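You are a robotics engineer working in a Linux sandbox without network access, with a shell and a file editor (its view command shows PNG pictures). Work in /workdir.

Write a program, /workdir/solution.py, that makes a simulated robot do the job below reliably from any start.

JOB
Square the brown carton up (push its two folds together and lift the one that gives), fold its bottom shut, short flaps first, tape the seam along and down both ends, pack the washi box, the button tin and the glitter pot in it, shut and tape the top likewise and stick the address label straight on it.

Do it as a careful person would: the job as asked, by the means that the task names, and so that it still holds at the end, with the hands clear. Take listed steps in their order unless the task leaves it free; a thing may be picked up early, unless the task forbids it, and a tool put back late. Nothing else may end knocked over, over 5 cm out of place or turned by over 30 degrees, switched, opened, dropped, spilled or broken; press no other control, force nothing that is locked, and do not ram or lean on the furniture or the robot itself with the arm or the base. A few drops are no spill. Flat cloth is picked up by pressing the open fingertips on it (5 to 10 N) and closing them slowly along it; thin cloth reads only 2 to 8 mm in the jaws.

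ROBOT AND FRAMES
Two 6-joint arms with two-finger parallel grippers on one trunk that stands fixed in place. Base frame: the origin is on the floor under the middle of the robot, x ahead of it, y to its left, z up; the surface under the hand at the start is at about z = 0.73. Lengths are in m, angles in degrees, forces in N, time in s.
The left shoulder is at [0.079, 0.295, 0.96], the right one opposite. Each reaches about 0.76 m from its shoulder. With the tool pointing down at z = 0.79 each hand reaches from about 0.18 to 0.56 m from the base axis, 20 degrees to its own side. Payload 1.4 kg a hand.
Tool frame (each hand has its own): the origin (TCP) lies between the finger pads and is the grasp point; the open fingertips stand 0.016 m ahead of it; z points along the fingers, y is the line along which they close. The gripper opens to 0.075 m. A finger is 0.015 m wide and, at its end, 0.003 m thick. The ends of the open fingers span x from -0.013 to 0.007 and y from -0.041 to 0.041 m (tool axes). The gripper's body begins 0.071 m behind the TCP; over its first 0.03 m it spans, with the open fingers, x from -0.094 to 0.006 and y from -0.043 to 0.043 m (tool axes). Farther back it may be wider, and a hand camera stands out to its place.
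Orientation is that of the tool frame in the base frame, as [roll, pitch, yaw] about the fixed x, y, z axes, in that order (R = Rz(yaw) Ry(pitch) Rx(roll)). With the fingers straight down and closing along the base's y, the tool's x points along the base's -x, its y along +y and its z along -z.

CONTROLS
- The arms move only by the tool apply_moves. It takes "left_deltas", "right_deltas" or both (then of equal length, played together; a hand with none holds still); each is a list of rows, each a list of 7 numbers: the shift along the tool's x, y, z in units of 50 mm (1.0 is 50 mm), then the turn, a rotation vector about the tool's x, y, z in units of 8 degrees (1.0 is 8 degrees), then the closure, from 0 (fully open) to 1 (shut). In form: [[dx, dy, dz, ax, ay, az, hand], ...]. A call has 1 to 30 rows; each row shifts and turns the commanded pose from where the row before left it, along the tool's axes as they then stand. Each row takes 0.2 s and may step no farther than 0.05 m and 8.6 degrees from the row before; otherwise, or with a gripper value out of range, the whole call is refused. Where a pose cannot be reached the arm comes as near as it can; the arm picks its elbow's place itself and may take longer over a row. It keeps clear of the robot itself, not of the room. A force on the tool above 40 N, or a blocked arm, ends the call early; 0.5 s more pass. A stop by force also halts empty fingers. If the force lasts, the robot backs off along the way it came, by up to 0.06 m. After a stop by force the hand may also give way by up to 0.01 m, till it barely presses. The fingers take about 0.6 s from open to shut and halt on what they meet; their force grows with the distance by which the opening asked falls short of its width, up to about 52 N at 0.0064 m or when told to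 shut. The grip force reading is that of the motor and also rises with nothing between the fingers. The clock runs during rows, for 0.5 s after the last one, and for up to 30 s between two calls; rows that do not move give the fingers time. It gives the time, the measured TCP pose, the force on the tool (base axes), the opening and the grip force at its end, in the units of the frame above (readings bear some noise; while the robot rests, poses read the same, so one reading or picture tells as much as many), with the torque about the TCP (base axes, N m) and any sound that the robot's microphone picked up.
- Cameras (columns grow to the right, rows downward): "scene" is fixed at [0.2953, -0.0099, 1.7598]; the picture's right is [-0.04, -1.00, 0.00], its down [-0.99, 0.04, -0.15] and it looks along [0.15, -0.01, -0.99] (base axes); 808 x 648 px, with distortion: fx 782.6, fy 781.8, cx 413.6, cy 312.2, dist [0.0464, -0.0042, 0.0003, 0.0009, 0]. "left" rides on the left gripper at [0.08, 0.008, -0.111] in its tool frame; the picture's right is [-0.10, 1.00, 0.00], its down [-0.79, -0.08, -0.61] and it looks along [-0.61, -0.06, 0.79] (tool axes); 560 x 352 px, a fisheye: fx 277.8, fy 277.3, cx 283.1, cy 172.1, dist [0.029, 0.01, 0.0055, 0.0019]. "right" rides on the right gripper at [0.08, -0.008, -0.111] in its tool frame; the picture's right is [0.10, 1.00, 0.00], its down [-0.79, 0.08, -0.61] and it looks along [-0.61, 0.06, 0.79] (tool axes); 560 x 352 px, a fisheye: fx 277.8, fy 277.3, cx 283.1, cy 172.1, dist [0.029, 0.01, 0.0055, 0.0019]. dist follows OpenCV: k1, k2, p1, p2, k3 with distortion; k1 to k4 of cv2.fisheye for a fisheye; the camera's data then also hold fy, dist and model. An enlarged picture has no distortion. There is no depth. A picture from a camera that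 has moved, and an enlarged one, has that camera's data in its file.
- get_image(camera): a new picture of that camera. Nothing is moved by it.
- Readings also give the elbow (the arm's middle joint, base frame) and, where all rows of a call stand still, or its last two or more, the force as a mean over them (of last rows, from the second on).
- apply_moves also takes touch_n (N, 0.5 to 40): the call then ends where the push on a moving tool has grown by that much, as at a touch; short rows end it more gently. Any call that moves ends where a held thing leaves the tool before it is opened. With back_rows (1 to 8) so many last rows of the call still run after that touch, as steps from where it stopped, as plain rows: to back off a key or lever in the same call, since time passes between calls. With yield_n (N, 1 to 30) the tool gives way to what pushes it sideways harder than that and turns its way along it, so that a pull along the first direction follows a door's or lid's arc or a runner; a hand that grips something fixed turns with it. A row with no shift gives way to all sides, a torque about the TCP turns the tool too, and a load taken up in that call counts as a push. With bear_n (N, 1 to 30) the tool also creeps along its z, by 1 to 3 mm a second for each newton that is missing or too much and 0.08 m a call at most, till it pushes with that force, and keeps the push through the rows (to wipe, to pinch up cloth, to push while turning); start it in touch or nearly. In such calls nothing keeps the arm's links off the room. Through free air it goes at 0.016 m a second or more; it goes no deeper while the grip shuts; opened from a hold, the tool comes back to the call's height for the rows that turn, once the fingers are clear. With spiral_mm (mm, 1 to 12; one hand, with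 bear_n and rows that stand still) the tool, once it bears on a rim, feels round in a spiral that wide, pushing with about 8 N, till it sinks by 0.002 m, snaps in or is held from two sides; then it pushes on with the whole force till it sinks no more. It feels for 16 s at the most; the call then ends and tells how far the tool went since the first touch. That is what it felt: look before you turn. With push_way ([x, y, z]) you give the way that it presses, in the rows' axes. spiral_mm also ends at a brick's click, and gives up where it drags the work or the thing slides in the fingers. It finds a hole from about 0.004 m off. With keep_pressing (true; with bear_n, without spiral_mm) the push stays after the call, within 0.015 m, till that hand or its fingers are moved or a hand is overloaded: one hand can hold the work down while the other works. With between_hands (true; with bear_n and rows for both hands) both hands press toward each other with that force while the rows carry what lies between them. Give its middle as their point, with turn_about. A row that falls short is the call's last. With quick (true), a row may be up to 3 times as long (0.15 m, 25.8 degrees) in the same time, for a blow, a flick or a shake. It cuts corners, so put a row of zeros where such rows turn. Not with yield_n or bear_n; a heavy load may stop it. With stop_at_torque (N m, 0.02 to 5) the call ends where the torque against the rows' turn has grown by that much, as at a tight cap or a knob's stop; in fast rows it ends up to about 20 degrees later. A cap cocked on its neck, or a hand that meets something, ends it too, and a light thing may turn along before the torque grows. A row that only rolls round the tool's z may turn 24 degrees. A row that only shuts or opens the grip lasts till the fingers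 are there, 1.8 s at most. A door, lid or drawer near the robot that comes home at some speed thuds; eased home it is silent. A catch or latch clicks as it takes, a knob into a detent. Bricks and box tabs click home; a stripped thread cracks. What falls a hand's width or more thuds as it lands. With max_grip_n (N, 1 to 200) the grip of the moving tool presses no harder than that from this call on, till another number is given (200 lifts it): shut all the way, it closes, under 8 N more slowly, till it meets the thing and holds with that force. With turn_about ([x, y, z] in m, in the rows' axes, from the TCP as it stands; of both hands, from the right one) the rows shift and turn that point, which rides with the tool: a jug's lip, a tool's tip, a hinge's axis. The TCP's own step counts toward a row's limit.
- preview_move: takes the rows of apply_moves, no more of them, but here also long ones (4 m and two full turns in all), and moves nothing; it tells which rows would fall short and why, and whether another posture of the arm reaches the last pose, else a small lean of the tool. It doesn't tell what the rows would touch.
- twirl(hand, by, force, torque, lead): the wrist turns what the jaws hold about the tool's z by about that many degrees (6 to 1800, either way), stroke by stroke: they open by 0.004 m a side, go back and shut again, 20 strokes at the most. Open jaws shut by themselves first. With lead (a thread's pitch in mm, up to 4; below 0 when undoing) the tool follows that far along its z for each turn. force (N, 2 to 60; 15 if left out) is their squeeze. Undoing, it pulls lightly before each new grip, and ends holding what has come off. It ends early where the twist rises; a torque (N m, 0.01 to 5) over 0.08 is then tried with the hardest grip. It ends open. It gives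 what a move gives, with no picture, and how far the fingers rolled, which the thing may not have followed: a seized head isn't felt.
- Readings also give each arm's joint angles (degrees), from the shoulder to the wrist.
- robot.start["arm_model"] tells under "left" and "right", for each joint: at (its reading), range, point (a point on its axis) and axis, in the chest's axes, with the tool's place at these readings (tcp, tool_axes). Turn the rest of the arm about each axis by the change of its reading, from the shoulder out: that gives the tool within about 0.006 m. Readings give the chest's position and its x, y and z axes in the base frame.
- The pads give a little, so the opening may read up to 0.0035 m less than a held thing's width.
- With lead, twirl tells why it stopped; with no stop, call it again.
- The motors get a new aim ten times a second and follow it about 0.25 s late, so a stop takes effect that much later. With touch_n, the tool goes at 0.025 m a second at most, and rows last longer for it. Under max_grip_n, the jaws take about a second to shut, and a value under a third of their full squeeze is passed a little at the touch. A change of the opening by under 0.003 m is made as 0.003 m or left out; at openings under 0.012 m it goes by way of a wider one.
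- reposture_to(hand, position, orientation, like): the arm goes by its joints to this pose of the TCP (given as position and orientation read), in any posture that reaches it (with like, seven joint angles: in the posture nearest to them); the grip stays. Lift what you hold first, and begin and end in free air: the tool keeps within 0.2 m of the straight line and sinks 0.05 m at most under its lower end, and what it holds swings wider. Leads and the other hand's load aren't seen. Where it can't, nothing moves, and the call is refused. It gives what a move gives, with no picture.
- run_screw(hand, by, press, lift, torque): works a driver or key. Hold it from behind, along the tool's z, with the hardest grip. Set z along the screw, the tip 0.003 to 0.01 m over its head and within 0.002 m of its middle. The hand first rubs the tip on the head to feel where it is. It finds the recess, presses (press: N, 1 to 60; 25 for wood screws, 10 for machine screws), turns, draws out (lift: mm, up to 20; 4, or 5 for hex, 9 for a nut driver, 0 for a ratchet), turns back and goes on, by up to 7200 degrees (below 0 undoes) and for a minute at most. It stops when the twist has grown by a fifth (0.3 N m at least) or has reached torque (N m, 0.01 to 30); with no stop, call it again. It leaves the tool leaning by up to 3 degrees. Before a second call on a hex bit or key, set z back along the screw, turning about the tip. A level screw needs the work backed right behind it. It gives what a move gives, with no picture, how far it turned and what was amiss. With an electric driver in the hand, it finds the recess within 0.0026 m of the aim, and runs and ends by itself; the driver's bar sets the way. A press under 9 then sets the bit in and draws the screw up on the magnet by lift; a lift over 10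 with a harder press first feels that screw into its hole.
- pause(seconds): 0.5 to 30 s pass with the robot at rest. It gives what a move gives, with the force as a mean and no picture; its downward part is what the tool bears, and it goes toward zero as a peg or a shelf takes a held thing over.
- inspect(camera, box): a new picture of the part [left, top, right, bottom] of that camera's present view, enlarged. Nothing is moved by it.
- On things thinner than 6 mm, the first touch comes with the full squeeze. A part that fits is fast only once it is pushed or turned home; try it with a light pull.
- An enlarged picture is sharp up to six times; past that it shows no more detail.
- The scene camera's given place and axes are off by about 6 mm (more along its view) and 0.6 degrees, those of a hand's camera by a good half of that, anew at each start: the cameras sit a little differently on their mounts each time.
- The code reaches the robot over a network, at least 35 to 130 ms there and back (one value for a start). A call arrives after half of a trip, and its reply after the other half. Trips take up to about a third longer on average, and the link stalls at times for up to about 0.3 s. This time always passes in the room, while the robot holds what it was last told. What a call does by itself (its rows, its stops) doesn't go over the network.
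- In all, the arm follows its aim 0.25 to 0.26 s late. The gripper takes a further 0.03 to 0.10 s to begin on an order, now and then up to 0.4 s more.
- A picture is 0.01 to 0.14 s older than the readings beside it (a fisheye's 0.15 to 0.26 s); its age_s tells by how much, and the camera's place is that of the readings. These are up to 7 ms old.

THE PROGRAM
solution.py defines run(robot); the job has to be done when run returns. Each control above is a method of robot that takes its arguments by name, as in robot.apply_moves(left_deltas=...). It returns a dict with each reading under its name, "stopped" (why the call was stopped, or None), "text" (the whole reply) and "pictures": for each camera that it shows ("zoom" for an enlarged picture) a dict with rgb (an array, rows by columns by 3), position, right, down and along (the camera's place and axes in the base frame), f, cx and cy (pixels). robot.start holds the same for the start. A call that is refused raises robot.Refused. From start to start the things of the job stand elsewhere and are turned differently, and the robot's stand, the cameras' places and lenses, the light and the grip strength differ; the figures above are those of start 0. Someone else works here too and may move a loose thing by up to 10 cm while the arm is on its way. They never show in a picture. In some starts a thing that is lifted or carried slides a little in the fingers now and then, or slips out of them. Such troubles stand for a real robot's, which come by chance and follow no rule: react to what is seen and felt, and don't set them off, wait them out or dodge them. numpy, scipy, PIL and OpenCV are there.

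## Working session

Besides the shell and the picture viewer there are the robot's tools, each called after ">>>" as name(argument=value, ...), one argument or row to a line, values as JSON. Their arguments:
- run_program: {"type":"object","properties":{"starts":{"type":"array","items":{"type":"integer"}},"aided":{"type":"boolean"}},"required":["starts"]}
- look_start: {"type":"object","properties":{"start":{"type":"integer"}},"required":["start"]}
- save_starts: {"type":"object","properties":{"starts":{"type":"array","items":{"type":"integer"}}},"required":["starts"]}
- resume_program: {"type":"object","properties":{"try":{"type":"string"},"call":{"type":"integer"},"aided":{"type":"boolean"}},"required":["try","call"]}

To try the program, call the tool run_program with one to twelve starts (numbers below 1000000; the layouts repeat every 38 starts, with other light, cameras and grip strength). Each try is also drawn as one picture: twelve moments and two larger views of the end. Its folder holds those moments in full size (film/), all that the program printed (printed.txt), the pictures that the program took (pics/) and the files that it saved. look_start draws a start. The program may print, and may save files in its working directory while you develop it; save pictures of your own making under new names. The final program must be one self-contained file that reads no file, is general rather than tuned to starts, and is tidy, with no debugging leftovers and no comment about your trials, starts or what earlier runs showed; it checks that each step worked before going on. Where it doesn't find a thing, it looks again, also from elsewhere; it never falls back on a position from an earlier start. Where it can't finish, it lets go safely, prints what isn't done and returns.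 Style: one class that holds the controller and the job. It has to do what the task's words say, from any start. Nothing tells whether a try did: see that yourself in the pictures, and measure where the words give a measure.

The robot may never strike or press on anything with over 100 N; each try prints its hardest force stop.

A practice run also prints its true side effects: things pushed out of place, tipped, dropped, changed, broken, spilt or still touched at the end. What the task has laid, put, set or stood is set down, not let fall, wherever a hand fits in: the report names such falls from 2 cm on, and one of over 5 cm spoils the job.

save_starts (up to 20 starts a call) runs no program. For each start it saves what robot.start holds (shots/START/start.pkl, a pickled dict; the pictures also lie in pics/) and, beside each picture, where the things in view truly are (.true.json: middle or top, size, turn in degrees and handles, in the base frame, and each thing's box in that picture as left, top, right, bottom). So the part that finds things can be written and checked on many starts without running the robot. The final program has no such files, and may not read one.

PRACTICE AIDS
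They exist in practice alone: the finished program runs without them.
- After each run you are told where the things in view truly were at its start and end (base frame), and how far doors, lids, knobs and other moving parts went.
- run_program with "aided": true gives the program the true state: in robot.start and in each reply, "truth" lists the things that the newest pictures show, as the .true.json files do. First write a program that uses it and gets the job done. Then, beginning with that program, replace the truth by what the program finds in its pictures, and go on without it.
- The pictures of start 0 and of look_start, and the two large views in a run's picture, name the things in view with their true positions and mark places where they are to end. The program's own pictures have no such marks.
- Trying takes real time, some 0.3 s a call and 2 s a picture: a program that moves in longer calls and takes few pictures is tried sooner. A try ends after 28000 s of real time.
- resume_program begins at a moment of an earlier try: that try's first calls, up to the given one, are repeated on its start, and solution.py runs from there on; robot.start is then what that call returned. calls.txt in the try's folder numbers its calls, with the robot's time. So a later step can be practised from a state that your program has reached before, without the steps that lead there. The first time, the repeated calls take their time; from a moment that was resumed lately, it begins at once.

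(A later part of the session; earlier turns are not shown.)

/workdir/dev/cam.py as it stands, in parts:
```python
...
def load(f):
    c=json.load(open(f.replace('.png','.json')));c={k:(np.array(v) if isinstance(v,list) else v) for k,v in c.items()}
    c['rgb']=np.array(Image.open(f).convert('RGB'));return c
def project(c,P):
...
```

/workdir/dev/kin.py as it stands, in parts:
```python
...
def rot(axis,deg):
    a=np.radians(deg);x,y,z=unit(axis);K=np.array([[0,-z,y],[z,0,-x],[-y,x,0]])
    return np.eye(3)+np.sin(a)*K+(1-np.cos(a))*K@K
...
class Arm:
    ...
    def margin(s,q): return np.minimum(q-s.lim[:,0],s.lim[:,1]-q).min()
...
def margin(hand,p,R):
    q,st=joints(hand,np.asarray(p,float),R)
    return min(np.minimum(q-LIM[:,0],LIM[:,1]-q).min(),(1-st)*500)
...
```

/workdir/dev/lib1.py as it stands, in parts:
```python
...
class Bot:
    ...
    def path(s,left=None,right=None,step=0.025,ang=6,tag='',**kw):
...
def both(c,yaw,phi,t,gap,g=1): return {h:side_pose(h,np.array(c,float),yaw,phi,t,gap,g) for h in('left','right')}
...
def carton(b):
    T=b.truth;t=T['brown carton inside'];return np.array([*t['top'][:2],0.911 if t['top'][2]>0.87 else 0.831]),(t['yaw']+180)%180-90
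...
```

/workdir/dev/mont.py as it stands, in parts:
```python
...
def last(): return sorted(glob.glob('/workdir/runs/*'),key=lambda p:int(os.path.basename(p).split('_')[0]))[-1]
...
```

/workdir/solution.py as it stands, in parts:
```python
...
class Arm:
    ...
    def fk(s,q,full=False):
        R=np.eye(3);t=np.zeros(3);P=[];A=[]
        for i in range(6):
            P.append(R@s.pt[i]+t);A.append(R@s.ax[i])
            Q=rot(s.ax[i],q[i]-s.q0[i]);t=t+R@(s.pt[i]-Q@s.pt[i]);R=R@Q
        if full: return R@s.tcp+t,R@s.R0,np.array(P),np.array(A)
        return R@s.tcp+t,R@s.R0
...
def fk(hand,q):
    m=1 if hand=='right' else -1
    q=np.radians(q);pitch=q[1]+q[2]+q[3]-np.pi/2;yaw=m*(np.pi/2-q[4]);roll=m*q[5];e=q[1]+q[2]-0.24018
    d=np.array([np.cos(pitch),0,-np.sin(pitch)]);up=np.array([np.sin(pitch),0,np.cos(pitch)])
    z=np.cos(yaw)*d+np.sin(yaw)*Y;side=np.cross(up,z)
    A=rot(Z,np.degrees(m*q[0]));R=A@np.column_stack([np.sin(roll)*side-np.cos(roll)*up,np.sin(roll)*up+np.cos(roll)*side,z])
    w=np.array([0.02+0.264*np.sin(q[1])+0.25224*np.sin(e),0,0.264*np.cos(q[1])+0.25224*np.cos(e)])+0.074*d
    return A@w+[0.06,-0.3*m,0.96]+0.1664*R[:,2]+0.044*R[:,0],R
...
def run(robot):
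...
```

View /workdir/tmp/m.png

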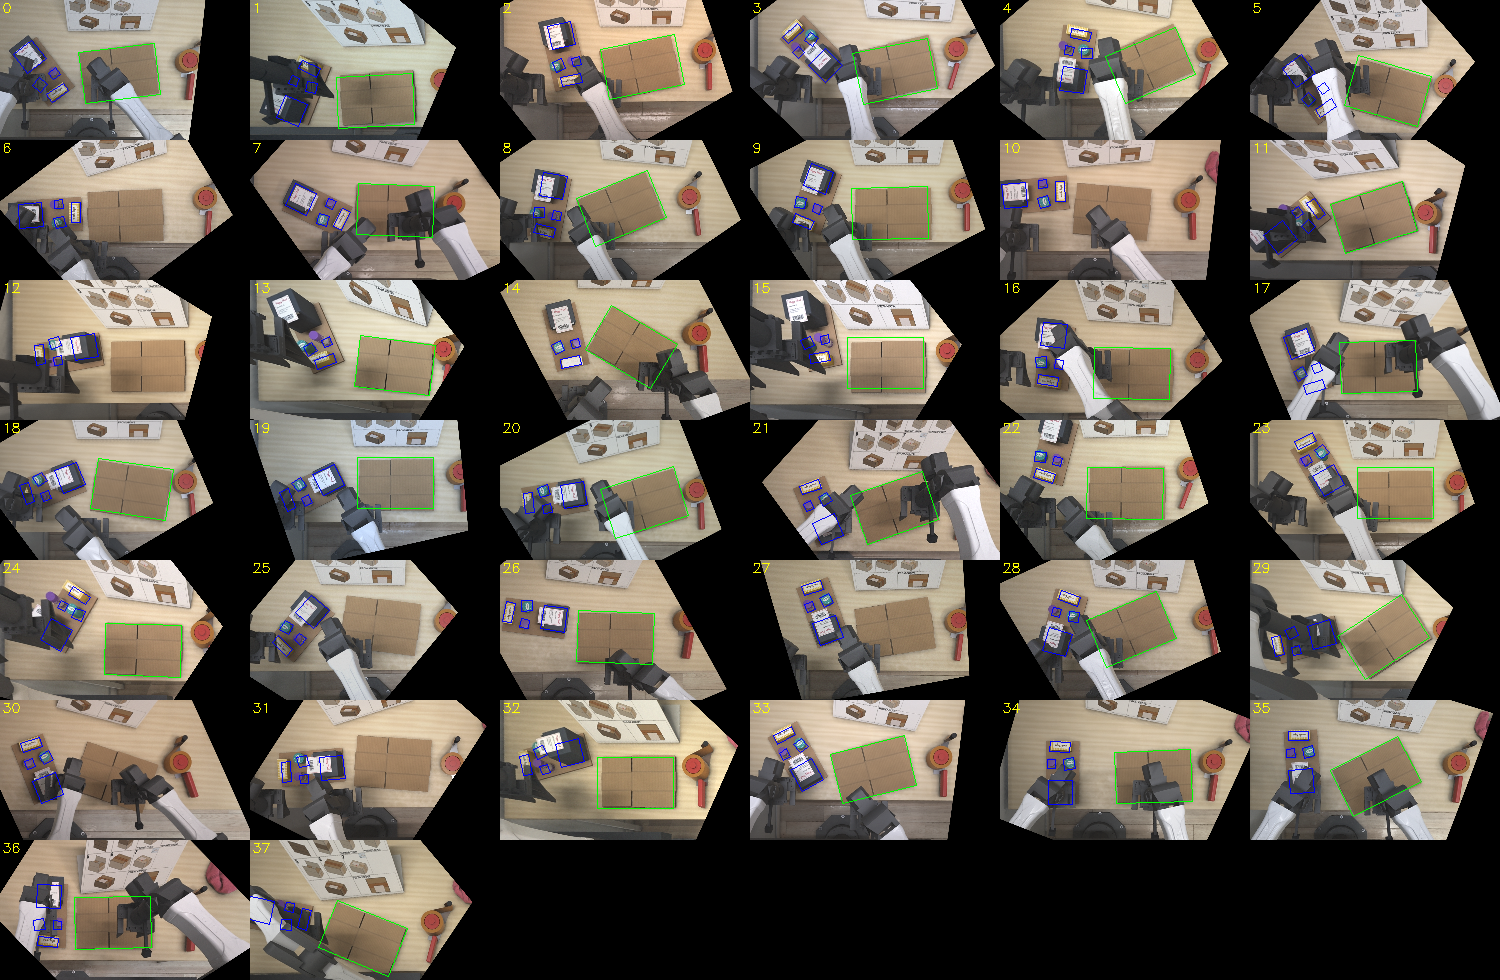

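```bash
cd /workdir; cat > tmp/e.py <<'E'
exec(open('/workdir/dev/geo.py').read())
for z in(0.86,0.80):
  for c in([0.42,-0.12],[0.46,-0.14],[0.5,-0.12],[0.46,-0.05]):
    for t in(30,40,50):
        s=''
        for phi in range(-45,166,15):
            w=both([*c,z],0,phi,t,-0.01)
            s+=' %3d/%3d'%tuple(max(-99,margin(h,*w[h][:2])) for h in('left','right'))
        print(z,c,t,s)
print(list(range(-45,166,15)))
for yaw in(-30,-15,15,30,45):
    for t in(35,45,55):
        s=''
        for phi in range(45,121,15):
            w=both([0.46,-0.14,0.86],yaw,phi,t,-0.01)
            s+=' %3d/%3d'%tuple(max(-99,margin(h,*w[h][:2])) for h in('left','right'))
        print(yaw,t,s)
E
python3 tmp/e.py
```

```text
0.86 [0.42, -0.12] 30  -41/-85 -32/-73 -22/-52 -10/-12   3/ 10  13/ 14   6/ 19   0/ 23  -4/ 28  -8/ 24 -11/ 11 -12/ -1 -10/-14  -4/-26 -15/-37
0.86 [0.42, -0.12] 40  -48/-81 -40/-69 -29/-50 -15/-19   2/ 19  13/ 23   7/ 27   2/ 32  -1/ 36  -4/ 30  -4/ 14  -3/ -1   0/-16  -8/-32 -40/-47
0.86 [0.42, -0.12] 50  -54/-80 -46/-70 -35/-53 -18/-27   2/  7  12/ 26   6/ 35   1/ 42  -1/ 45  -2/ 33  -2/ 15   0/ -2   0/-20 -35/-40 -51/-59
0.86 [0.46, -0.14] 30  -31/-76 -22/-65 -12/-44  -1/ -3  12/  9  13/ 13   6/ 18   0/ 23  -5/ 28  -9/ 15 -12/  0 -14/-13 -12/-29  -7/-47 -37/-59
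0.86 [0.46, -0.14] 40  -38/-72 -30/-60 -19/-41  -5/ -9  10/ 19  13/ 22   7/ 27   2/ 32  -2/ 36  -4/ 22  -5/  4  -4/-13  -1/-36 -28/-51 -47/-59
0.86 [0.46, -0.14] 50  -44/-71 -36/-60 -24/-43  -8/-16  10/ 17  12/ 33   6/ 37   1/ 41  -1/ 45  -2/ 26  -2/  6   0/-15 -20/-41 -44/-50 -70/-59
0.86 [0.5, -0.12] 30  -26/-61 -17/-48  -7/-28   4/  3  18/ 13  15/ 16   9/ 19   4/ 23   0/ 27  -3/ 14  -5/ -4  -5/-25  -2/-42 -23/-51 -44/-59
0.86 [0.5, -0.12] 40  -33/-59 -25/-47 -14/-29   0/ -3  16/ 23  15/ 26  10/ 29   6/ 32   2/ 36   0/ 20   0/ -1   1/-31 -17/-41 -47/-50 -72/-66
0.86 [0.5, -0.12] 50  -39/-60 -31/-49 -19/-33  -3/ -9  15/ 20  15/ 37   9/ 40   5/ 42   3/ 41   2/ 23   2/  0  -9/-30 -45/-43 -78/-69 -99/-88
0.86 [0.46, -0.05] 30  -43/-59 -33/-46 -21/-29  -6/ -7  10/ 18  20/ 22  16/ 24  13/ 25  11/ 27  10/ 28  10/ 21  11/  3   6/-13 -16/-30 -41/-47
0.86 [0.46, -0.05] 40  -50/-61 -40/-50 -28/-34 -12/-14   7/ 11  19/ 31  16/ 32  13/ 33  12/ 33  11/ 33  12/ 20  13/  0  -6/-19 -39/-47 -53/-57
0.86 [0.46, -0.05] 50  -55/-64 -46/-55 -34/-40 -17/-20   4/  5  18/ 28  15/ 29  12/ 29  11/ 29  11/ 29  12/ 18   6/ -3 -23/-30 -42/-47 -55/-58
0.8 [0.42, -0.12] 30  -43/-85 -36/-75 -27/-55 -17/-19  -4/ 10   9/ 14   6/ 19   0/ 23  -4/ 28  -8/ 31 -11/ 18 -12/  4 -10/ -8  -4/-22 -11/-35
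0.8 [0.42, -0.12] 40  -50/-80 -43/-70 -34/-54 -22/-27  -7/  7  10/ 23   7/ 27   2/ 32  -1/ 36  -4/ 40  -4/ 23  -3/  6   0/-10  -3/-27 -41/-52
0.8 [0.42, -0.12] 50  -54/-79 -48/-70 -39/-57 -26/-35  -8/ -5  12/ 28   6/ 34   1/ 42  -1/ 45  -2/ 43  -2/ 25   0/  6   4/-13 -29/-38 -45/-52
0.8 [0.46, -0.14] 30  -33/-76 -26/-66 -17/-47  -7/ -9   4/  9  13/ 13   6/ 18   0/ 23  -5/ 28  -9/ 22 -12/  7 -14/ -8 -12/-25  -7/-45 -31/-53
0.8 [0.46, -0.14] 40  -39/-71 -33/-62 -24/-44 -12/-16   2/ 18  13/ 22   7/ 27   2/ 32  -2/ 36  -4/ 30  -5/ 12  -4/ -6  -1/-35 -21/-44 -46/-53
0.8 [0.46, -0.14] 50  -44/-70 -38/-61 -29/-47 -15/-24   1/  6  12/ 33   6/ 37   1/ 41  -1/ 45  -2/ 36  -2/ 15   0/ -6 -13/-35 -47/-44 -77/-62
0.8 [0.5, -0.12] 30  -28/-60 -20/-50 -11/-31   0/ -2  11/ 13  15/ 16   9/ 19   4/ 23   0/ 27  -3/ 21  -5/  2  -5/-22  -2/-36 -17/-45 -47/-53
0.8 [0.5, -0.12] 40  -34/-58 -27/-49 -18/-33  -6/ -9   8/ 19  15/ 26  10/ 29   6/ 32   2/ 36   0/ 28   0/  6   1/-24 -16/-34 -51/-56 -79/-75
0.8 [0.5, -0.12] 50  -38/-59 -33/-50 -23/-37 -10/-16   7/ 10  15/ 37   9/ 40   5/ 42   3/ 41   2/ 32   2/  8  -3/-23 -44/-44 -80/-73 -99/-96
0.8 [0.46, -0.05] 30  -45/-60 -36/-49 -26/-33 -13/-14   1/  9  19/ 22  16/ 24  13/ 25  11/ 27  10/ 28  10/ 29  11/ 10  12/ -7 -12/-27 -44/-50
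0.8 [0.46, -0.05] 40  -51/-62 -43/-52 -32/-39 -19/-21  -2/  1  17/ 27  16/ 32  13/ 33  12/ 33  11/ 33  12/ 29  13/  8   0/-13 -33/-40 -47/-51
0.8 [0.46, -0.05] 50  -55/-64 -48/-56 -38/-44 -24/-28  -5/ -5  17/ 21  15/ 29  12/ 29  11/ 29  11/ 29  12/ 27  13/  5 -16/-23 -36/-41 -58/-52
[-45, -30, -15, 0, 15, 30, 45, 60, 75, 90, 105, 120, 135, 150, 165]
-30 35   26/ 13  12/ 10 -22/  8 -56/  7 -88/  7 -99/  9
-30 45   36/ 10  33/  8  -8/  7 -50/  7 -90/  8 -99/ 10
-30 55   35/  8  36/  5   2/  4 -47/  5 -93/  7 -99/ 10
-15 35   22/ 29  21/ 31  20/ 32  20/ 33   3/ 31 -30/ 14
-15 45   21/ 28  20/ 30  19/ 30  19/ 30  -7/ 29 -47/ 11
-15 55   19/ 23  18/ 25  17/ 25  17/ 25 -20/ 26 -64/  7
15 35   -4/ 22 -13/ 17 -22/  2 -29/-15 -36/-33 -42/-40
15 45   -5/ 28 -14/ 35 -20/ 16 -25/ -2 -29/-28 -31/-39
15 55   -8/ 36 -15/ 43 -20/ 27 -23/  5 -24/-25 -23/-41
30 35  -16/-21 -27/-24 -38/-40 -48/-58 -58/-77 -55/-95
30 45  -20/ 15 -30/  0 -38/-19 -46/-42 -52/-69 -59/-94
30 55  -26/ 33 -34/ 21 -40/  0 -44/-25 -47/-60 -50/-92
45 35  -30/-82 -43/-89 -54/-99 -59/-99 -48/-99 -37/-99
45 45  -39/-43 -49/-57 -58/-75 -58/-96 -50/-99 -42/-99
45 55  -51/ -6 -57/-22 -61/-48 -58/-76 -53/-99 -48/-99
```

```bash
cd /workdir; cat > tmp/e.py <<'E'
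import sys;sys.path.insert(0,'dev')
from cam import *
from kin import *
import itertools
for s in range(38):
    out=''
    for k in('scene','left','right'):
        c=load(f'shots/{s}/pics/000_{k}.png');T=json.load(open(f'shots/{s}/pics/000_{k}.true.json'))['things']
        H,W=c['rgb'].shape[:2];E=[]
        for t in T:
            if t['name'] in('washi box','glitter pot','button tin','brown carton','address label') and 'box' in t:
                P=np.array(t['centre'])+np.array(list(itertools.product((-.5,.5),repeat=3)))*t['size']@rot(Z,t['yaw']).T
                q=project(c,P);b=np.r_[q.min(0),q.max(0)];B=np.array(t['box'])
                if B[0]>1 and B[1]>1 and B[2]<W-2 and B[3]<H-2: e=B-b;E.append((e[:2]+e[2:])/2)
        out+=f' {k[0]} '+(str(np.round(np.degrees(np.median(E,0)/c['f']),1))+str(len(E)) if E else '-').ljust(16)
    print(s,out)
E
python3 tmp/e.py
```

```text
0  s [-0.1 -0.4]4     l [-0.5 -0.7]5     r [ 0.8 -0.8]4    
1  s [ 1. -0.]2       l [0.5 0.3]4       r [-0.6 -0.4]3    
2  s [-0.8 -0. ]4     l [-0.   1.2]5     r [ 2.5 -0.5]2    
3  s [ 0.7 -0.5]4     l [ 2.3 -0.1]3     r [-0.7 -0.9]3    
4  s [ 0.1 -1. ]4     l [ 2.9 -2.8]5     r [2.9 0.6]3      
5  s [-0.7  0.2]4     l [1.4 0.9]5       r [0.5 1.6]4      
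6  s [-0.5  0. ]4     l [-1.8  2. ]4     r [0.6 0.8]3      
7  s [-0.5  0.4]5     l [ 2.2 -0.7]4     r [0.  1.1]4      
8  s [-0.6 -0.1]4     l [ 1.8 -0.1]5     r [-0.4  0.9]4    
9  s [0.3 0.4]4       l [-0.5 -1.4]5     r [1.8 1.4]3      
10  s [0.3 0.1]4       l [ 0.8 -0.2]4     r [-0.1 -2.1]4    
11  s [ 0.2 -0.7]4     l [-2.3  1.1]5     r [ 0.1 -0.8]3    
12  s [-0.6  0.3]4     l [ 1.1 -0.2]4     r [-1.1 -1.8]4    
13  s [ 0.1 -0.3]4     l [-0.5 -0.2]5     r [ 0.9 -3.8]4    
14  s [-0.  -0.3]5     l [0.8 1.5]4       r [-0.4 -3. ]4    
15  s [-0.2  0.8]4     l [ 1.8 -1.3]5     r [-1.6  0.7]2    
16  s [0.1 0.5]4       l [-0.4 -0. ]5     r [0.  0.6]4      
17  s [-0.1 -0.5]4     l [1.6 0.6]5       r [0.2 2.5]4      
18  s [-0.6  0.1]5     l [-0.9  1.2]5     r [-0.4 -1. ]4    
19  s [0.3 0.3]5       l [-2.2  0.5]4     r [-0.7  1.6]4    
20  s [-0.1 -0. ]3     l [ 2.1 -0.3]4     r [0.  2.3]4      
21  s [-0.1 -0.1]5     l [ 1.2 -0.7]5     r [1.2 1.4]4      
22  s [ 0.5 -0.1]5     l [-1.9  0.4]4     r -               
23  s [-0.5  0.7]4     l [ 2.3 -0.4]5     r [ 5.4 -5.8]1    
24  s [ 0.4 -0.6]4     l [1.4 0. ]5       r [-1.2  1.3]2    
25  s [0.1 0. ]4       l [-1.9  2.8]4     r [0.  4.1]4      
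26  s [0.4 0.2]5       l [ 2.9 -0.7]3     r [-0.1 -2.9]3    
27  s [ 0.2 -0.2]4     l [-0.4  2.3]4     r [ 0.9 -3.3]1    
28  s [-0.  -0.3]4     l [ 0.4 -1.3]5     r [1.2 2.1]2      
29  s [ 0.2 -0.1]4     l [ 0.1 -2. ]5     r [0.8 2.3]4      
30  s [-0.5  0.6]4     l [1.  0.6]4       r [-0.3  0.9]4    
31  s [ 0.4 -0.8]4     l [-1.   0.1]4     r [-1.1  2.1]4    
32  s [0.7 0.2]4       l [-1.3 -3.8]5     r [-0.6  0.4]3    
33  s [-0.2 -0.4]5     l [0.2 0.2]5       r [ 2.2 -0.2]2    
34  s [ 0.3 -0.4]5     l [-3.6  2.1]5     r [ 3.  -1.1]4    
35  s [ 0.3 -0.2]5     l [-0.8 -0.2]5     r [-0.1  0.3]4    
36  s [-0.  -0.4]4     l [-0.4  0.8]5     r [1.7 0.5]4      
37  s [-1.  -0.9]2     l [-1.4  1.2]5     r [ 2.  -2.2]4    
```

```bash
cd /workdir; mkdir -p src
cat > src/10_geo.py <<'E'
"""Squares up, closes, packs, tapes and labels a carton with two arms."""
import cv2
import numpy as np
from scipy import ndimage, optimize
from scipy.spatial.transform import Rotation

X, Y, Z = np.eye(3)
DOWN = np.diag([-1.0, 1.0, -1.0])
HANDS = ('left', 'right')
SIDE = {'left': 1, 'right': -1}
OPEN, SHUT = 0.0, 1.0
JOINT_RANGE = np.array([[-148, 173], [-88, 118], [2, 175], [-88, 88], [2, 178], [-118, 118]])
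FINGERTIP = 0.016

TABLE = 0.73
HALF_LENGTH, HALF_WIDTH, WALL, FLAP, CARD = 0.1134, 0.0833, 0.096, 0.08, 0.0035
ROLLER, ROLLER_RADIUS, GUN_GRIP = np.array([0.231, -0.034, 0.0]), 0.012, 0.035


def unit(vector):
    return np.asarray(vector, float) / np.linalg.norm(vector)


def sin(degrees):
    return np.sin(np.radians(degrees))


def cos(degrees):
    return np.cos(np.radians(degrees))


def wrap(degrees, period=360):
    return (degrees + period / 2) % period - period / 2


def turn(axis, degrees):
    x, y, z = unit(axis)
    cross = np.array([[0, -z, y], [z, 0, -x], [-y, x, 0]])
    return np.eye(3) + sin(degrees) * cross + (1 - cos(degrees)) * cross @ cross


def turn_vector(axes):
    return Rotation.from_matrix(axes).as_rotvec(degrees=True)


def axes_from(z, x):
    z = unit(z)
    x = unit(x - z * (x @ z))
    return np.column_stack([x, np.cross(z, x), z])


def tip(point, axes):
    """The tool pose that puts the fingertips at a point."""
    return np.asarray(point, float) - FINGERTIP * axes[:, 2], axes


def leaning(hand, sideways, forward, yaw=0):
    """Tool axes with the fingers down, tilted toward the other hand and away from the robot."""
    return turn(Z, yaw) @ turn(X, -SIDE[hand] * sideways) @ turn(Y, -forward) @ DOWN


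def joints(hand, position, axes):
    """Joint angles for a tool pose, and the arm's stretch (over 1: out of reach)."""
    mirror = -SIDE[hand]
    wrist = position - axes @ [0.044, 0, 0.1664] - [0.06, -0.3 * mirror, 0.96]
    heading = np.degrees(np.arctan2(wrist[1], wrist[0]))
    local = turn(Z, -heading) @ axes
    pitch, yaw = np.arctan2(-local[2, 2], local[0, 2]), np.arcsin(np.clip(local[1, 2], -1, 1))
    out = np.hypot(*wrist[:2]) - 0.02 - 0.074 * np.cos(pitch)
    up = wrist[2] + 0.074 * np.sin(pitch)
    upper, fore, span = 0.264, 0.25224, np.hypot(out, up)
    shoulder = np.arctan2(out, up) - np.arccos(np.clip((upper**2 + span**2 - fore**2) / (2 * upper * span), -1, 1))
    elbow = np.pi + 0.24018 - np.arccos(np.clip((upper**2 + fore**2 - span**2) / (2 * upper * fore), -1, 1))
    back = np.array([np.sin(pitch), 0, np.cos(pitch)]) @ local
    roll = np.arctan2(back[1], -back[0])
    rest = np.degrees([shoulder, elbow, pitch - shoulder - elbow + np.pi / 2, np.pi / 2 - mirror * yaw, mirror * roll])
    return np.r_[mirror * heading, rest], span / (upper + fore)


def tool_pose(hand, angles):
    """The tool pose for joint angles."""
    mirror = -SIDE[hand]
    heading, shoulder, elbow, bend, yaw, roll = angles
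    forearm = shoulder + elbow - 13.761
    arm = turn(Z, mirror * heading)
    link = arm @ turn(Y, shoulder + elbow + bend - 90)
    axes = link @ turn(Z, mirror * (90 - yaw)) @ axes_from(X, -Z) @ turn(Z, mirror * roll)
    wrist = arm @ (0.02 * X + 0.264 * turn(Y, shoulder) @ Z + 0.25224 * turn(Y, forearm) @ Z) + 0.074 * link @ X
    return wrist + [0.06, -0.3 * mirror, 0.96] + axes @ [0.044, 0, 0.1664], axes


def margin(hand, position, axes):
    """How far a pose lies inside the arm's reach, in about degrees."""
    angles, stretch = joints(hand, position, axes)
    return min((angles - JOINT_RANGE[:, 0]).min(), (JOINT_RANGE[:, 1] - angles).min(), (1 - stretch) * 500)


NUDGES = [turn(axis, by) for axis in (X, Y, Z, X + Y, X - Y, X + Z, X - Z, Y + Z, Y - Z) for by in (2, -2)]


def eased(hand, position, axes, pivot):
    """The pose, tilted about a point of the tool as far as is needed to reach it."""
    point = position + axes @ pivot
    for _ in range(30):
        if margin(hand, point - axes @ pivot, axes) >= 2:
            break
        axes = max((nudge @ axes for nudge in NUDGES), key=lambda a: margin(hand, point - a @ pivot, a))
    return point - axes @ pivot, axes
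E
cat > src/20_ctl.py <<'E'


class Packer:
    """Drives both arms through the job. A step that cannot be finished raises RuntimeError."""

    def __init__(self, robot):
        self.robot = robot
        self.now = robot.start
        self.aim = {hand: self.pose(hand) for hand in HANDS}
        self.closure = {hand: OPEN for hand in HANDS}
        self.sag = {hand: (np.zeros(3), np.eye(3)) for hand in HANDS}
        self.pivot = {hand: FINGERTIP * Z for hand in HANDS}

    # Moving

    def pose(self, hand):
        axes = Rotation.from_euler('xyz', self.now[hand + '_orientation'], degrees=True).as_matrix()
        return np.array(self.now[hand + '_position'], float), axes

    def tip_of(self, hand):
        position, axes = self.pose(hand)
        return position + axes @ self.pivot[hand]

    def play(self, poses, **limits):
        """Sends the poses as rows. Returns False where the robot stopped on the way."""
        count = max(map(len, poses.values()))
        for first in range(0, count, 30):
            deltas = {}
            for hand, way in poses.items():
                rows = deltas[hand + '_deltas'] = []
                for position, axes in way[first:first + 30]:
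                    at, facing = self.aim[hand]
                    rows.append([*(facing.T @ (position - at) / 0.05).tolist(),
                                 *(turn_vector(facing.T @ axes) / 8).tolist(), float(self.closure[hand])])
                    self.aim[hand] = position, axes
            self.now = self.robot.apply_moves(**deltas, **limits)
            if self.now['stopped'] or any(' hand out' in key for key in self.now):
                self.aim.update({hand: self.pose(hand) for hand in poses})
                return False
        return True

    def move(self, step=0.03, degrees=7, limits=None, **ways):
        """Takes each named hand straight through a pose or a list of poses, in step with the other."""
        ways = {hand: way if isinstance(way, list) else [way] for hand, way in ways.items()}
        poses = {hand: [self.aim[hand]] for hand in ways}
        for index in range(max(map(len, ways.values()))):
            legs = {}
            for hand, way in ways.items():
                (position, axes), (droop, twist) = way[min(index, len(way) - 1)], self.sag[hand]
                position, axes = eased(hand, position + droop, twist @ axes, self.pivot[hand])
                at, facing = poses[hand][-1]
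                legs[hand] = at, facing, position - at, turn_vector(facing.T @ axes)
            count = max(1, *(int(np.ceil(max(np.linalg.norm(shift) / step, np.linalg.norm(roll) / degrees) - 1e-6))
                             for _, _, shift, roll in legs.values()))
            for hand, (at, facing, shift, roll) in legs.items():
                poses[hand] += [(at + part * shift, facing @ Rotation.from_rotvec(part * roll, degrees=True).as_matrix())
                                for part in np.arange(1, count + 1) / count]
        return self.play({hand: way[1:] for hand, way in poses.items()}, **(limits or {}))

    def swing(self, **goals):
        """Takes each named hand to a pose by its joints, through free air."""
        ends = {}
        for hand, goal in goals.items():
            self.sag[hand] = np.zeros(3), np.eye(3)
            ends[hand] = (np.clip(joints(hand, *self.aim[hand])[0], *JOINT_RANGE.T),
                          joints(hand, *eased(hand, *goal, self.pivot[hand]))[0])
        for count in range(1, 200):
            poses = {hand: [self.aim[hand]] + [tool_pose(hand, a + (b - a) * (k + 1) / count) for k in range(count)]
                     for hand, (a, b) in ends.items()}
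            if all(np.linalg.norm(p[0] - q[0]) < 0.045 and np.linalg.norm(turn_vector(p[1].T @ q[1])) < 8.3
                   for way in poses.values() for p, q in zip(way, way[1:])):
                break
        return self.play({hand: way[1:] for hand, way in poses.items()})

    def wanted(self, hand):
        """The pose last asked for, without the allowance for sag."""
        (position, axes), (droop, twist) = self.aim[hand], self.sag[hand]
        return position - droop, twist.T @ axes

    def shift(self, step=0.03, **shifts):
        return self.move(step, **{hand: (self.wanted(hand)[0] + by, self.wanted(hand)[1]) for hand, by in shifts.items()})

    def trim(self, *hands):
        """Measures how far the soft arms hang off their aim in free air, and allows for it from here on."""
        goals = {hand: self.wanted(hand) for hand in hands}
        for hand in hands:
            position, axes = self.pose(hand)
            self.sag[hand] = self.aim[hand][0] - position, self.aim[hand][1] @ axes.T
        return self.move(**goals)

    def grip(self, force=200, **closures):
        self.closure.update(closures)
        return self.play({hand: [self.aim[hand]] for hand in closures}, max_grip_n=force)
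E
cat > dev/wrap.py <<'E'

# ---------------------------------------------------------------- dev
import pickle, glob, copy
np.set_printoptions(precision=3,suppress=True,linewidth=220)
class Proxy:
    def __init__(s,robot,dev): s._r=robot;s._d=dev;s.start=robot.start;s.Refused=robot.Refused
    def __getattr__(s,k):
        f=getattr(s._r,k)
        def call(**kw):
            s._d.save();r=f(**kw);s._d.n+=1;s._d.after(k,kw,r);return r
        return call
SKIP={'robot','now','f','sf','n','start'}
class Dev(Packer):
    aided=True
    def __init__(s,robot,run=None,call=0,old=False):
        s.n=call;s.f=open('log.txt','w');s.sf=open('state.pkl','wb');s.truth={};s.watch=True
        for t in robot.start.get('truth',[]): s.truth[t['name']]=t
        Packer.__init__(s,Proxy(robot,s))
        if run:
            f=open(glob.glob(f'/workdir/runs/{run:03d}_*/state.pkl')[0],'rb');now=s.truth
            if old:
                st=pickle.load(f)[call];s.aim=st['cmd'];s.closure=st['g'];s.sag=st['bias'];s.truth={t['name']:t for t in st['truth']}
            else:
                try:
                    while True:
                        n,d,r=pickle.load(f)
                        if n==call: s.__dict__.update(d);st=r
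                except EOFError: pass
            s.truth.update(now if type(robot).__name__!='Fake' else {})
            if type(robot).__name__=='Fake': robot.set(s.aim);s.now=dict(robot.r)
    def save(s):
        pickle.dump((s.n,{k:v for k,v in s.__dict__.items() if k not in SKIP and not k.startswith('_')},None),s.sf);s.sf.flush()
    def log(s,*a): print(*a,file=s.f,flush=True)
    def after(s,name,kw,r):
        for t in r.get('truth',[]): s.truth[t['name']]=t
        if name!='apply_moves': return s.log(f'{s.n:3d} {name}',*[v for v in kw.values()])
        import sys
        f=sys._getframe(2)
        while f.f_code.co_name in('play','move','swing','shift','grip','trim'): last=f.f_code.co_name;f=f.f_back
        s.now=r
        for h in HANDS:
            if h+'_deltas' not in kw: continue
            p,R=s.pose(h);t=p+R@s.pivot[h];a=s.wanted(h)
            s.log(f"{s.n:3d} {r['clock']:.0f} {f.f_code.co_name[:9]}:{last[:2]} {h[0]}",np.round(t*1000).astype(int),'e',np.round((t-a[0]-a[1]@s.pivot[h])*1000).astype(int),np.round(turn_vector(R@a[1].T)).astype(int),'F',np.round(r[h+'_contact_force']).astype(int),'o',round(r[h+'_opening']*1000),'m',round(margin(h,*s.aim[h])),r['stopped'] or '',*[f'{k[:22]}:{str(v)[:60]}' for k,v in r.items() if k not in('stopped','text','clock','truth','pictures','arm_model') and not k.startswith(('left_','right_','chest')) and 'allow' not in k])
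        if s.watch and 'truth' in r: s.angles()
    def angles(s):
        T=s.truth;n=lambda k:round(T.get('brown carton '+k,{}).get('now',-999));t=T.get('brown carton',{})
        line=' '.join(map(str,['      wall',n('left wall'),'B',[n(k+' bottom flap') for k in('left','right','front','back')],'T',[n(k+' top flap') for k in('left','right','front','back')],T.get('brown carton inside',{}).get('top'),t.get('yaw'),t.get('tilt')])).replace(', ',',')
        if line!=getattr(s,'_line',''): s.log(line);s._line=line
    def pic(s,cam='scene'): return s.robot.get_image(camera=cam)['pictures'][cam]
    def zoom_at(s,p,size,start=22):
        c=pickle.load(open(f'/workdir/shots/{start}/start.pkl','rb'))['pictures']['scene'];d=np.array(p)-c['position'];z=d@c['along'];u=c['cx']+c['f']*(d@c['right'])/z;v=c['cy']+c['f']*(d@c['down'])/z;w=c['f']*size/z/2
        return s.robot.inspect(camera='scene',box=[int(v) for v in(max(0,u-w),max(0,v-w*.8),min(808,u+w),min(648,v+w*.8))])
    def true_box(s):
        T=s.truth;t=T['brown carton inside'];return np.array([*t['top'][:2],TABLE]),wrap(t['yaw']+90,180)
E
cat > dev/mk2.sh <<'E'
#!/bin/bash
cd /workdir; cat src/[1-8]*.py dev/wrap.py - > solution.py; python3 dev/dry2.py
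E
chmod +x dev/mk2.sh
cat > dev/dry2.py <<'E'
import sys,pickle,os
import numpy as np
from scipy.spatial.transform import Rotation as Rot
os.chdir('/workdir/tmp');sys.path.insert(0,'/workdir')
import solution as S
class Fake:
    Refused=ValueError
    def __init__(s):
        s.start=pickle.load(open('/workdir/shots/22/start.pkl','rb'));s.r=dict(s.start);s.n=0
        import json;s.start['truth']=json.load(open('/workdir/shots/22/pics/000_scene.true.json'))['things']
    def set(s,aim):
        for h,(p,R) in aim.items(): s.r[h+'_position']=list(p);s.r[h+'_orientation']=list(Rot.from_matrix(R).as_euler('xyz',degrees=True))
    def apply_moves(s,**k):
        s.n+=1;n=0
        for h in('left','right'):
            p=np.array(s.r[h+'_position']);R=Rot.from_euler('xyz',s.r[h+'_orientation'],degrees=True).as_matrix();worst=9
            for row in k.get(h+'_deltas',[]):
                assert np.linalg.norm(row[:3])<=1 and np.linalg.norm(row[3:6])*8<=8.6,row
                p=p+R@np.array(row[:3])*0.05;R=R@Rot.from_rotvec(np.array(row[3:6])*8,degrees=True).as_matrix()
                m=S.margin(h,p,R)
                if m<worst: worst=m;w=(p,S.joints(h,p,R))
            if worst<-0.3: print('UNREACHABLE call',s.n,h,round(worst,1),w[0],np.round(w[1][0]),round(w[1][1],3))
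            n=max(n,len(k.get(h+'_deltas',[])));s.set({h:(p,R)})
        s.r['stopped']=None;s.r['clock']+=0.6+0.2*n;return dict(s.r)
    def get_image(s,camera): return dict(s.r)
    def pause(s,**k): return dict(s.r)
    def inspect(s,**k): return dict(s.r,pictures={'zoom':None})
e0=S.eased
def eased(h,p,R,piv):
    q,Q=e0(h,p,R,piv);k=np.linalg.norm(S.turn_vector(R.T@Q))
    if k>4: print('eased call',f.n+1,h,round(k),np.round(S.joints(h,p,R)[0]),round(S.joints(h,p,R)[1],3))
    return q,Q
S.eased=eased
f=Fake();S.run(f);print('dry ok',f.n,'calls',round(f.r['clock']),'s')
E
cat > tmp/e.py <<'E'
exec(open('/workdir/src/10_geo.py').read())
import sys;sys.path.insert(0,'dev');import kin
rng=np.random.default_rng(0)
for h in HANDS:
    for i in range(3):
        q=rng.uniform([-40,0,40,-60,30,-100],[40,60,100,60,150,100]);p,R=tool_pose(h,q);p2,R2=kin.fk(h,q)
        print(abs(p-p2).max(),abs(R-R2).max(),abs(joints(h,p,R)[0]-q).max())
E
python3 tmp/e.py; cut -c1-200 runs/017_start22/log.txt | tail -5; cat runs/017_start22/calls.txt | tail -5 | cut -c1-200
```

```text
9.33013783566139e-07 2.220446049250313e-16 0.00030032345214436873
1.2901761474726214e-06 1.3877787807814457e-16 0.000300323452115947
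1.2576762431493194e-06 3.209238430557093e-17 0.00030032345215147416
1.0600571269669956e-06 2.220446049250313e-16 0.0003003234521372633
1.2494233989635006e-06 5.759281940243e-16 0.0003003234521301579
1.117314930354496e-06 2.220446049250313e-16 0.00030032345215502687
       wall 100 B(l,r,f,b) [0, 0, 1, 0] T [0, 0, 0, 0] ([0.493, -0.091, 0.732], -91.0, 0)
 25 81.0  r  [ 483 -212  904] e [-4  5  5] [ 1  1 -1] F [-4  0  4] o 0.0 q [-1, 41, 72, 61, 56, 4] 
       wall 90 B(l,r,f,b) [0, 0, 1, 0] T [0, 0, 0, 0] ([0.493, -0.091, 0.732], -91.0, 0)
 26 82.3  r  [ 487 -313  891] e [ 0 -1  0] [-1  0 -1] F [-6  2  0] o 0.0 q [-13, 47, 63, 70, 57, -10] 
       wall 73 B(l,r,f,b) [0, 0, 1, 0] T [0, 0, 0, 0] ([0.493, -0.091, 0.732], -91.0, 0)
44 78.6 s apply_moves
45 79.8 s apply_moves
46 81.0 s apply_moves
47 82.3 s apply_moves
48 82.4 s get_image
```

```bash
cd /workdir; cat > src/40_carton.py <<'E'

    # The carton

    def plant(self, hand):
        """Lowers the fingertips in small steps till they lag behind their aim."""
        least = np.inf
        for _ in range(12):
            self.shift(**{hand: -0.004 * Z})
            lag = self.pose(hand)[0][2] - self.aim[hand][0][2]
            if lag - least > 0.004:
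                return self.tip_of(hand)[2]
            least = min(least, lag + 0.001)
        raise RuntimeError('the fingertips did not meet the table')

    def square_up(self, middle, yaw):
        """Pushes the two folds of the flat carton together. middle is that of the long wall on the table."""
        along = turn(Z, yaw) @ Y
        axes = {'left': leaning('left', 5, 10, yaw), 'right': leaning('right', 32, 5, yaw)}
        spot = {'left': middle + 0.128 * along, 'right': middle - 0.29 * along}
        self.closure.update(left=SHUT, right=SHUT)
        self.swing(**{hand: tip(spot[hand] + 0.16 * Z, axes[hand]) for hand in HANDS})
        self.move(**{hand: tip(spot[hand] + 0.025 * Z, axes[hand]) for hand in HANDS})
        self.trim(*HANDS)
        self.shift(left=-0.014 * Z, right=-0.014 * Z)
        floor = {hand: self.plant(hand) for hand in HANDS}
        self.move(right=tip(spot['right'] + (floor['right'] + 0.009 - TABLE) * Z, axes['right']))
        self.trim('right')
        self.shift(0.005, right=0.04 * along)
        self.shift(0.005, right=0.04 * along + 0.003 * Z)
        start = self.tip_of('right')
        way = [start + 0.16 * ((1 - cos(a)) * along + (sin(a) - 0.035) * Z) + push * along + lift * Z
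               for a, push, lift in ((10, 0.036, 0.008), (20, 0.028, 0.006), (30, 0.02, 0.004), (45, 0.016, 0.001))]
        self.move(0.008, right=[tip(point, axes['right']) for point in way])
        self.shift(left=0.02 * Z)

        def poses(middle, yaw, angle, lean):
            along = turn(Z, yaw) @ Y
            fold = middle - 0.1134 * along + 0.157 * (sin(angle) * Z - cos(angle) * along)
            return (tip(middle + 0.11 * along + 0.015 * Z, leaning('left', lean, 10, yaw)),
                    tip(fold + 0.006 * along, leaning('right', 32, 5, yaw)))

        middle = self.tip_of('left') * [1, 1, 0] + TABLE * Z - 0.1134 * along
        way = [poses(middle + (self.place - middle) * part, yaw * (1 - part), 50 + 35 * part, 5 + 30 * part)
               for part in (0.25, 0.5, 0.75, 1)]
        self.move(0.012, left=[pair[0] for pair in way], right=[pair[1] for pair in way])
        self.move(left=[tip(self.place + 0.135 * Y + 0.03 * Z, leaning('left', 35, 10)),
                        tip(self.place + 0.2 * Y + 0.24 * Z, leaning('left', 35, 10))])
        self.move(0.012, right=[poses(self.place, 0, angle, 0)[1] for angle in (95, 105, 115, 125, 135)])
        self.move(0.015, right=[poses(self.place, 0, angle, 0)[1] for angle in (120, 105, 90, 75, 60)])
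        self.shift(right=0.04 * (Z - Y))

    def clasp(self, axle, yaw, inset, pitch=None):
        """Poses of both hands at the short walls. With a pitch, the right hand can roll the carton."""
        frame = turn(Z, yaw)
        along, right = frame @ Y, leaning('right', 40, 10, yaw)
        if pitch is not None:
            ahead = frame @ turn(Y, pitch) @ X
            right = axes_from(cos(40) * along + sin(40) * ahead, along - ahead)
        reach = (HALF_LENGTH - inset) * along
        return {'left': tip(axle + reach, leaning('left', 40, 10, yaw)), 'right': tip(axle - reach, right)}

    def through(self, stations, step=0.02):
        return self.move(step, **{hand: [station[hand] for station in stations] for hand in HANDS})

    def roll_over(self, axle, yaw, lift, landing):
        """Takes the carton between the hands and sets it down a quarter turn on, top away from the robot."""
        self.closure.update(left=SHUT, right=0.25)
        self.swing(**self.clasp(axle + 0.12 * Z, yaw, -0.05, 20))
        self.move(**self.clasp(axle, yaw, -0.035, 10))
        self.trim(*HANDS)
        self.move(0.012, **self.clasp(axle, yaw, 0.022, 10))
        top = (axle + landing) / 2 * [1, 1, 0] + (TABLE + lift) * Z
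        self.through([self.clasp(axle * [1, 1, 0] + top[2] * Z, yaw, 0.022, 15), self.clasp(top, 0, 0.022, 55),
                      self.clasp(landing * [1, 1, 0] + top[2] * Z, 0, 0.022, 100), self.clasp(landing, 0, 0.022, 100)])
        self.move(0.012, **self.clasp(landing, 0, -0.03, 100))
        self.move(**self.clasp(landing * [1, 1, 0] + 0.95 * Z, 0, -0.05, 80))
E
dev/mk2.sh <<'E'
def run(robot):
    b=Dev(robot);t=b.truth['brown carton']
    b.place=np.array([0.46,-0.12,TABLE])
    b.square_up(np.array([*t['centre'][:2],TABLE]),t['yaw']+90);b.pic()
    t=b.truth['brown carton'];b.log(t)
    b.roll_over(np.array([*t['centre'][:2],0.81])-0.02*Y,t['yaw']+90,0.175,b.place+0.125*Z);b.pic()
E
```

```text
Traceback (most recent call last):
  File "/workdir/dev/dry2.py", line 34, in <module>
    f=Fake();S.run(f);print('dry ok',f.n,'calls',round(f.r['clock']),'s')
             ~~~~~^^^
  File "/workdir/solution.py", line 336, in run
    b.square_up(np.array([*t['centre'][:2],TABLE]),t['yaw']+90);b.pic()
    ~~~~~~~~~~~^^^^^^^^^^^^^^^^^^^^^^^^^^^^^^^^^^^^^^^^^^^^^^^^
  File "/workdir/solution.py", line 226, in square_up
    floor = {hand: self.plant(hand) for hand in HANDS}
                   ~~~~~~~~~~^^^^^^
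  File "/workdir/solution.py", line 214, in plant
    raise RuntimeError('the fingertips did not meet the table')
RuntimeError: the fingertips did not meet the table
```

```bash
cd /workdir; python3 - <<'E'
s=open('dev/dry2.py').read()
s=s.replace("s.n=0\n","s.n=0;s.c={h:(np.array(s.r[h+'_position']),Rot.from_euler('xyz',s.r[h+'_orientation'],degrees=True).as_matrix()) for h in('left','right')}\n")
s=s.replace("for h,(p,R) in aim.items(): s.r[h+'_position']=list(p);","for h,(p,R) in aim.items(): s.c[h]=p,R;s.r[h+'_position']=list(p+[0,0,max(0,0.731-p[2]-0.016*R[2,2])]);")
s=s.replace("p=np.array(s.r[h+'_position']);R=Rot.from_euler('xyz',s.r[h+'_orientation'],degrees=True).as_matrix();worst=9","p,R=s.c[h];worst=9")
open('dev/dry2.py','w').write(s)
E
python3 dev/dry2.py
```

```text
dry ok 30 calls 52 s
```

>>> run_program(
  starts=[22],
  aided=true,
)

```text
start 22: the program ran to its end; ended at 52 s after 32 calls; force stops 1, the hardest at 43 N; side effects: none; picture: runs/040_start22/film.png
truly, at the start (base frame, m): brown carton middle [0.484, -0.094, 0.732], turned -91.0 degrees; washi box middle [0.57, 0.227, 0.75], turned -108.0 degrees; brown carton inside top [0.442, -0.094, 0.813], turned -91.0 degrees; button tin middle [0.664, 0.248, 0.752], turned -95.0 degrees; glitter pot middle [0.641, 0.162, 0.761], turned -105.0 degrees; address label middle [0.765, 0.175, 0.811], turned -105.0 degrees; brown carton left bottom flap middle [0.4, -0.063, 0.738], turned to 0.0 degrees (shut 90.0, open 0.0); brown carton front bottom flap middle [0.395, -0.093, 0.732], turned to 0.0 degrees (shut 90.0, open 0.0); brown carton back bottom flap middle [0.393, -0.253, 0.741], turned to 0.0 degrees (shut 90.0, open 0.0); brown carton left wall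 middle [0.485, -0.064, 0.738], turned to 2.0 degrees (shut 90.0, open 0.0); brown carton back wall middle [0.482, -0.254, 0.741], turned to 178.0 degrees (shut 90.0, open 0.0); brown carton left top flap middle [0.57, -0.065, 0.738], turned to 0.0 degrees (shut 90.0, open 0.0); brown carton front top flap middle [0.573, -0.095, 0.732], turned to 0.0 degrees (shut 90.0, open 0.0); brown carton back top flap middle [0.571, -0.255, 0.741], turned to 0.0 degrees (shut 90.0, open 0.0)
truly, at the end (base frame, m): brown carton middle [0.436, 0.074, 0.735], turned -87.0 degrees; washi box middle [0.573, 0.235, 0.75], turned -109.0 degrees; brown carton inside top [0.394, 0.069, 0.817], turned -87.0 degrees; button tin middle [0.664, 0.248, 0.752], turned -95.0 degrees; glitter pot middle [0.641, 0.162, 0.761], turned -105.0 degrees; address label middle [0.765, 0.175, 0.811], turned -105.0 degrees; brown carton left wall middle [0.434, 0.108, 0.766], turned to 19.1 degrees (shut 90.0, open 0.0); brown carton left top flap middle [0.519, 0.112, 0.766], turned to 0.1 degrees (shut 90.0, open 0.0); brown carton back wall middle [0.444, -0.079, 0.787], turned to 160.9 degrees (shut 90.0, open 0.0); brown carton back top flap middle [0.532, -0.074, 0.787], turned to 0.1 degrees (shut 90.0, open 0.0); brown carton left bottom flap middle [0.349, 0.103, 0.766], turned to 0.2 degrees (shut 90.0, open 0.0); brown carton front top flap middle [0.525, 0.078, 0.736], turned to 0.8 degrees (shut 90.0, open 0.0); brown carton back bottom flap middle [0.355, -0.083, 0.787], turned to 0.2 degrees (shut 90.0, open 0.0); brown carton front bottom flap middle [0.347, 0.069, 0.736], turned to 0.9 degrees (shut 90.0, open 0.0); brown carton right wall middle [0.445, -0.113, 0.756], turned to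 19.1 degrees (shut 90.0, open 0.0); brown carton right top flap middle [0.53, -0.109, 0.756], turned to 0.4 degrees (shut 90.0, open 0.0)
truly, parts that move: brown carton left bottom flap turns from 90 (shut) to 0 (open) degrees: 0 at the start, 0 to 0.2 on the way, 0.2 at the end; brown carton front bottom flap turns from 90 (shut) to 0 (open) degrees: 0 at the start, 0 to 1.2 on the way, 0.9 at the end; brown carton back bottom flap turns from 90 (shut) to 0 (open) degrees: 0 at the start, 0 to 0.2 on the way, 0.2 at the end; brown carton left wall turns from 90 (shut) to 0 (open) degrees: 2 at the start, 2 to 106.2 on the way, 19.1 at the end; brown carton back wall turns from 90 (shut) to 0 (open) degrees: 178 at the start, 73.8 to 178 on the way, 160.9 at the end; brown carton left top flap turns from 90 (shut) to 0 (open) degrees: 0 at the start, 0 to 0.1 on the way, 0.1 at the end; brown carton front top flap turns from 90 (shut) to 0 (open) degrees: 0 at the start, 0 to 1.3 on the way, 0.8 at the end; brown carton back top flap turns from 90 (shut) to 0 (open) degrees: 0 at the start, 0 to 0.1 on the way, 0.1 at the end
```

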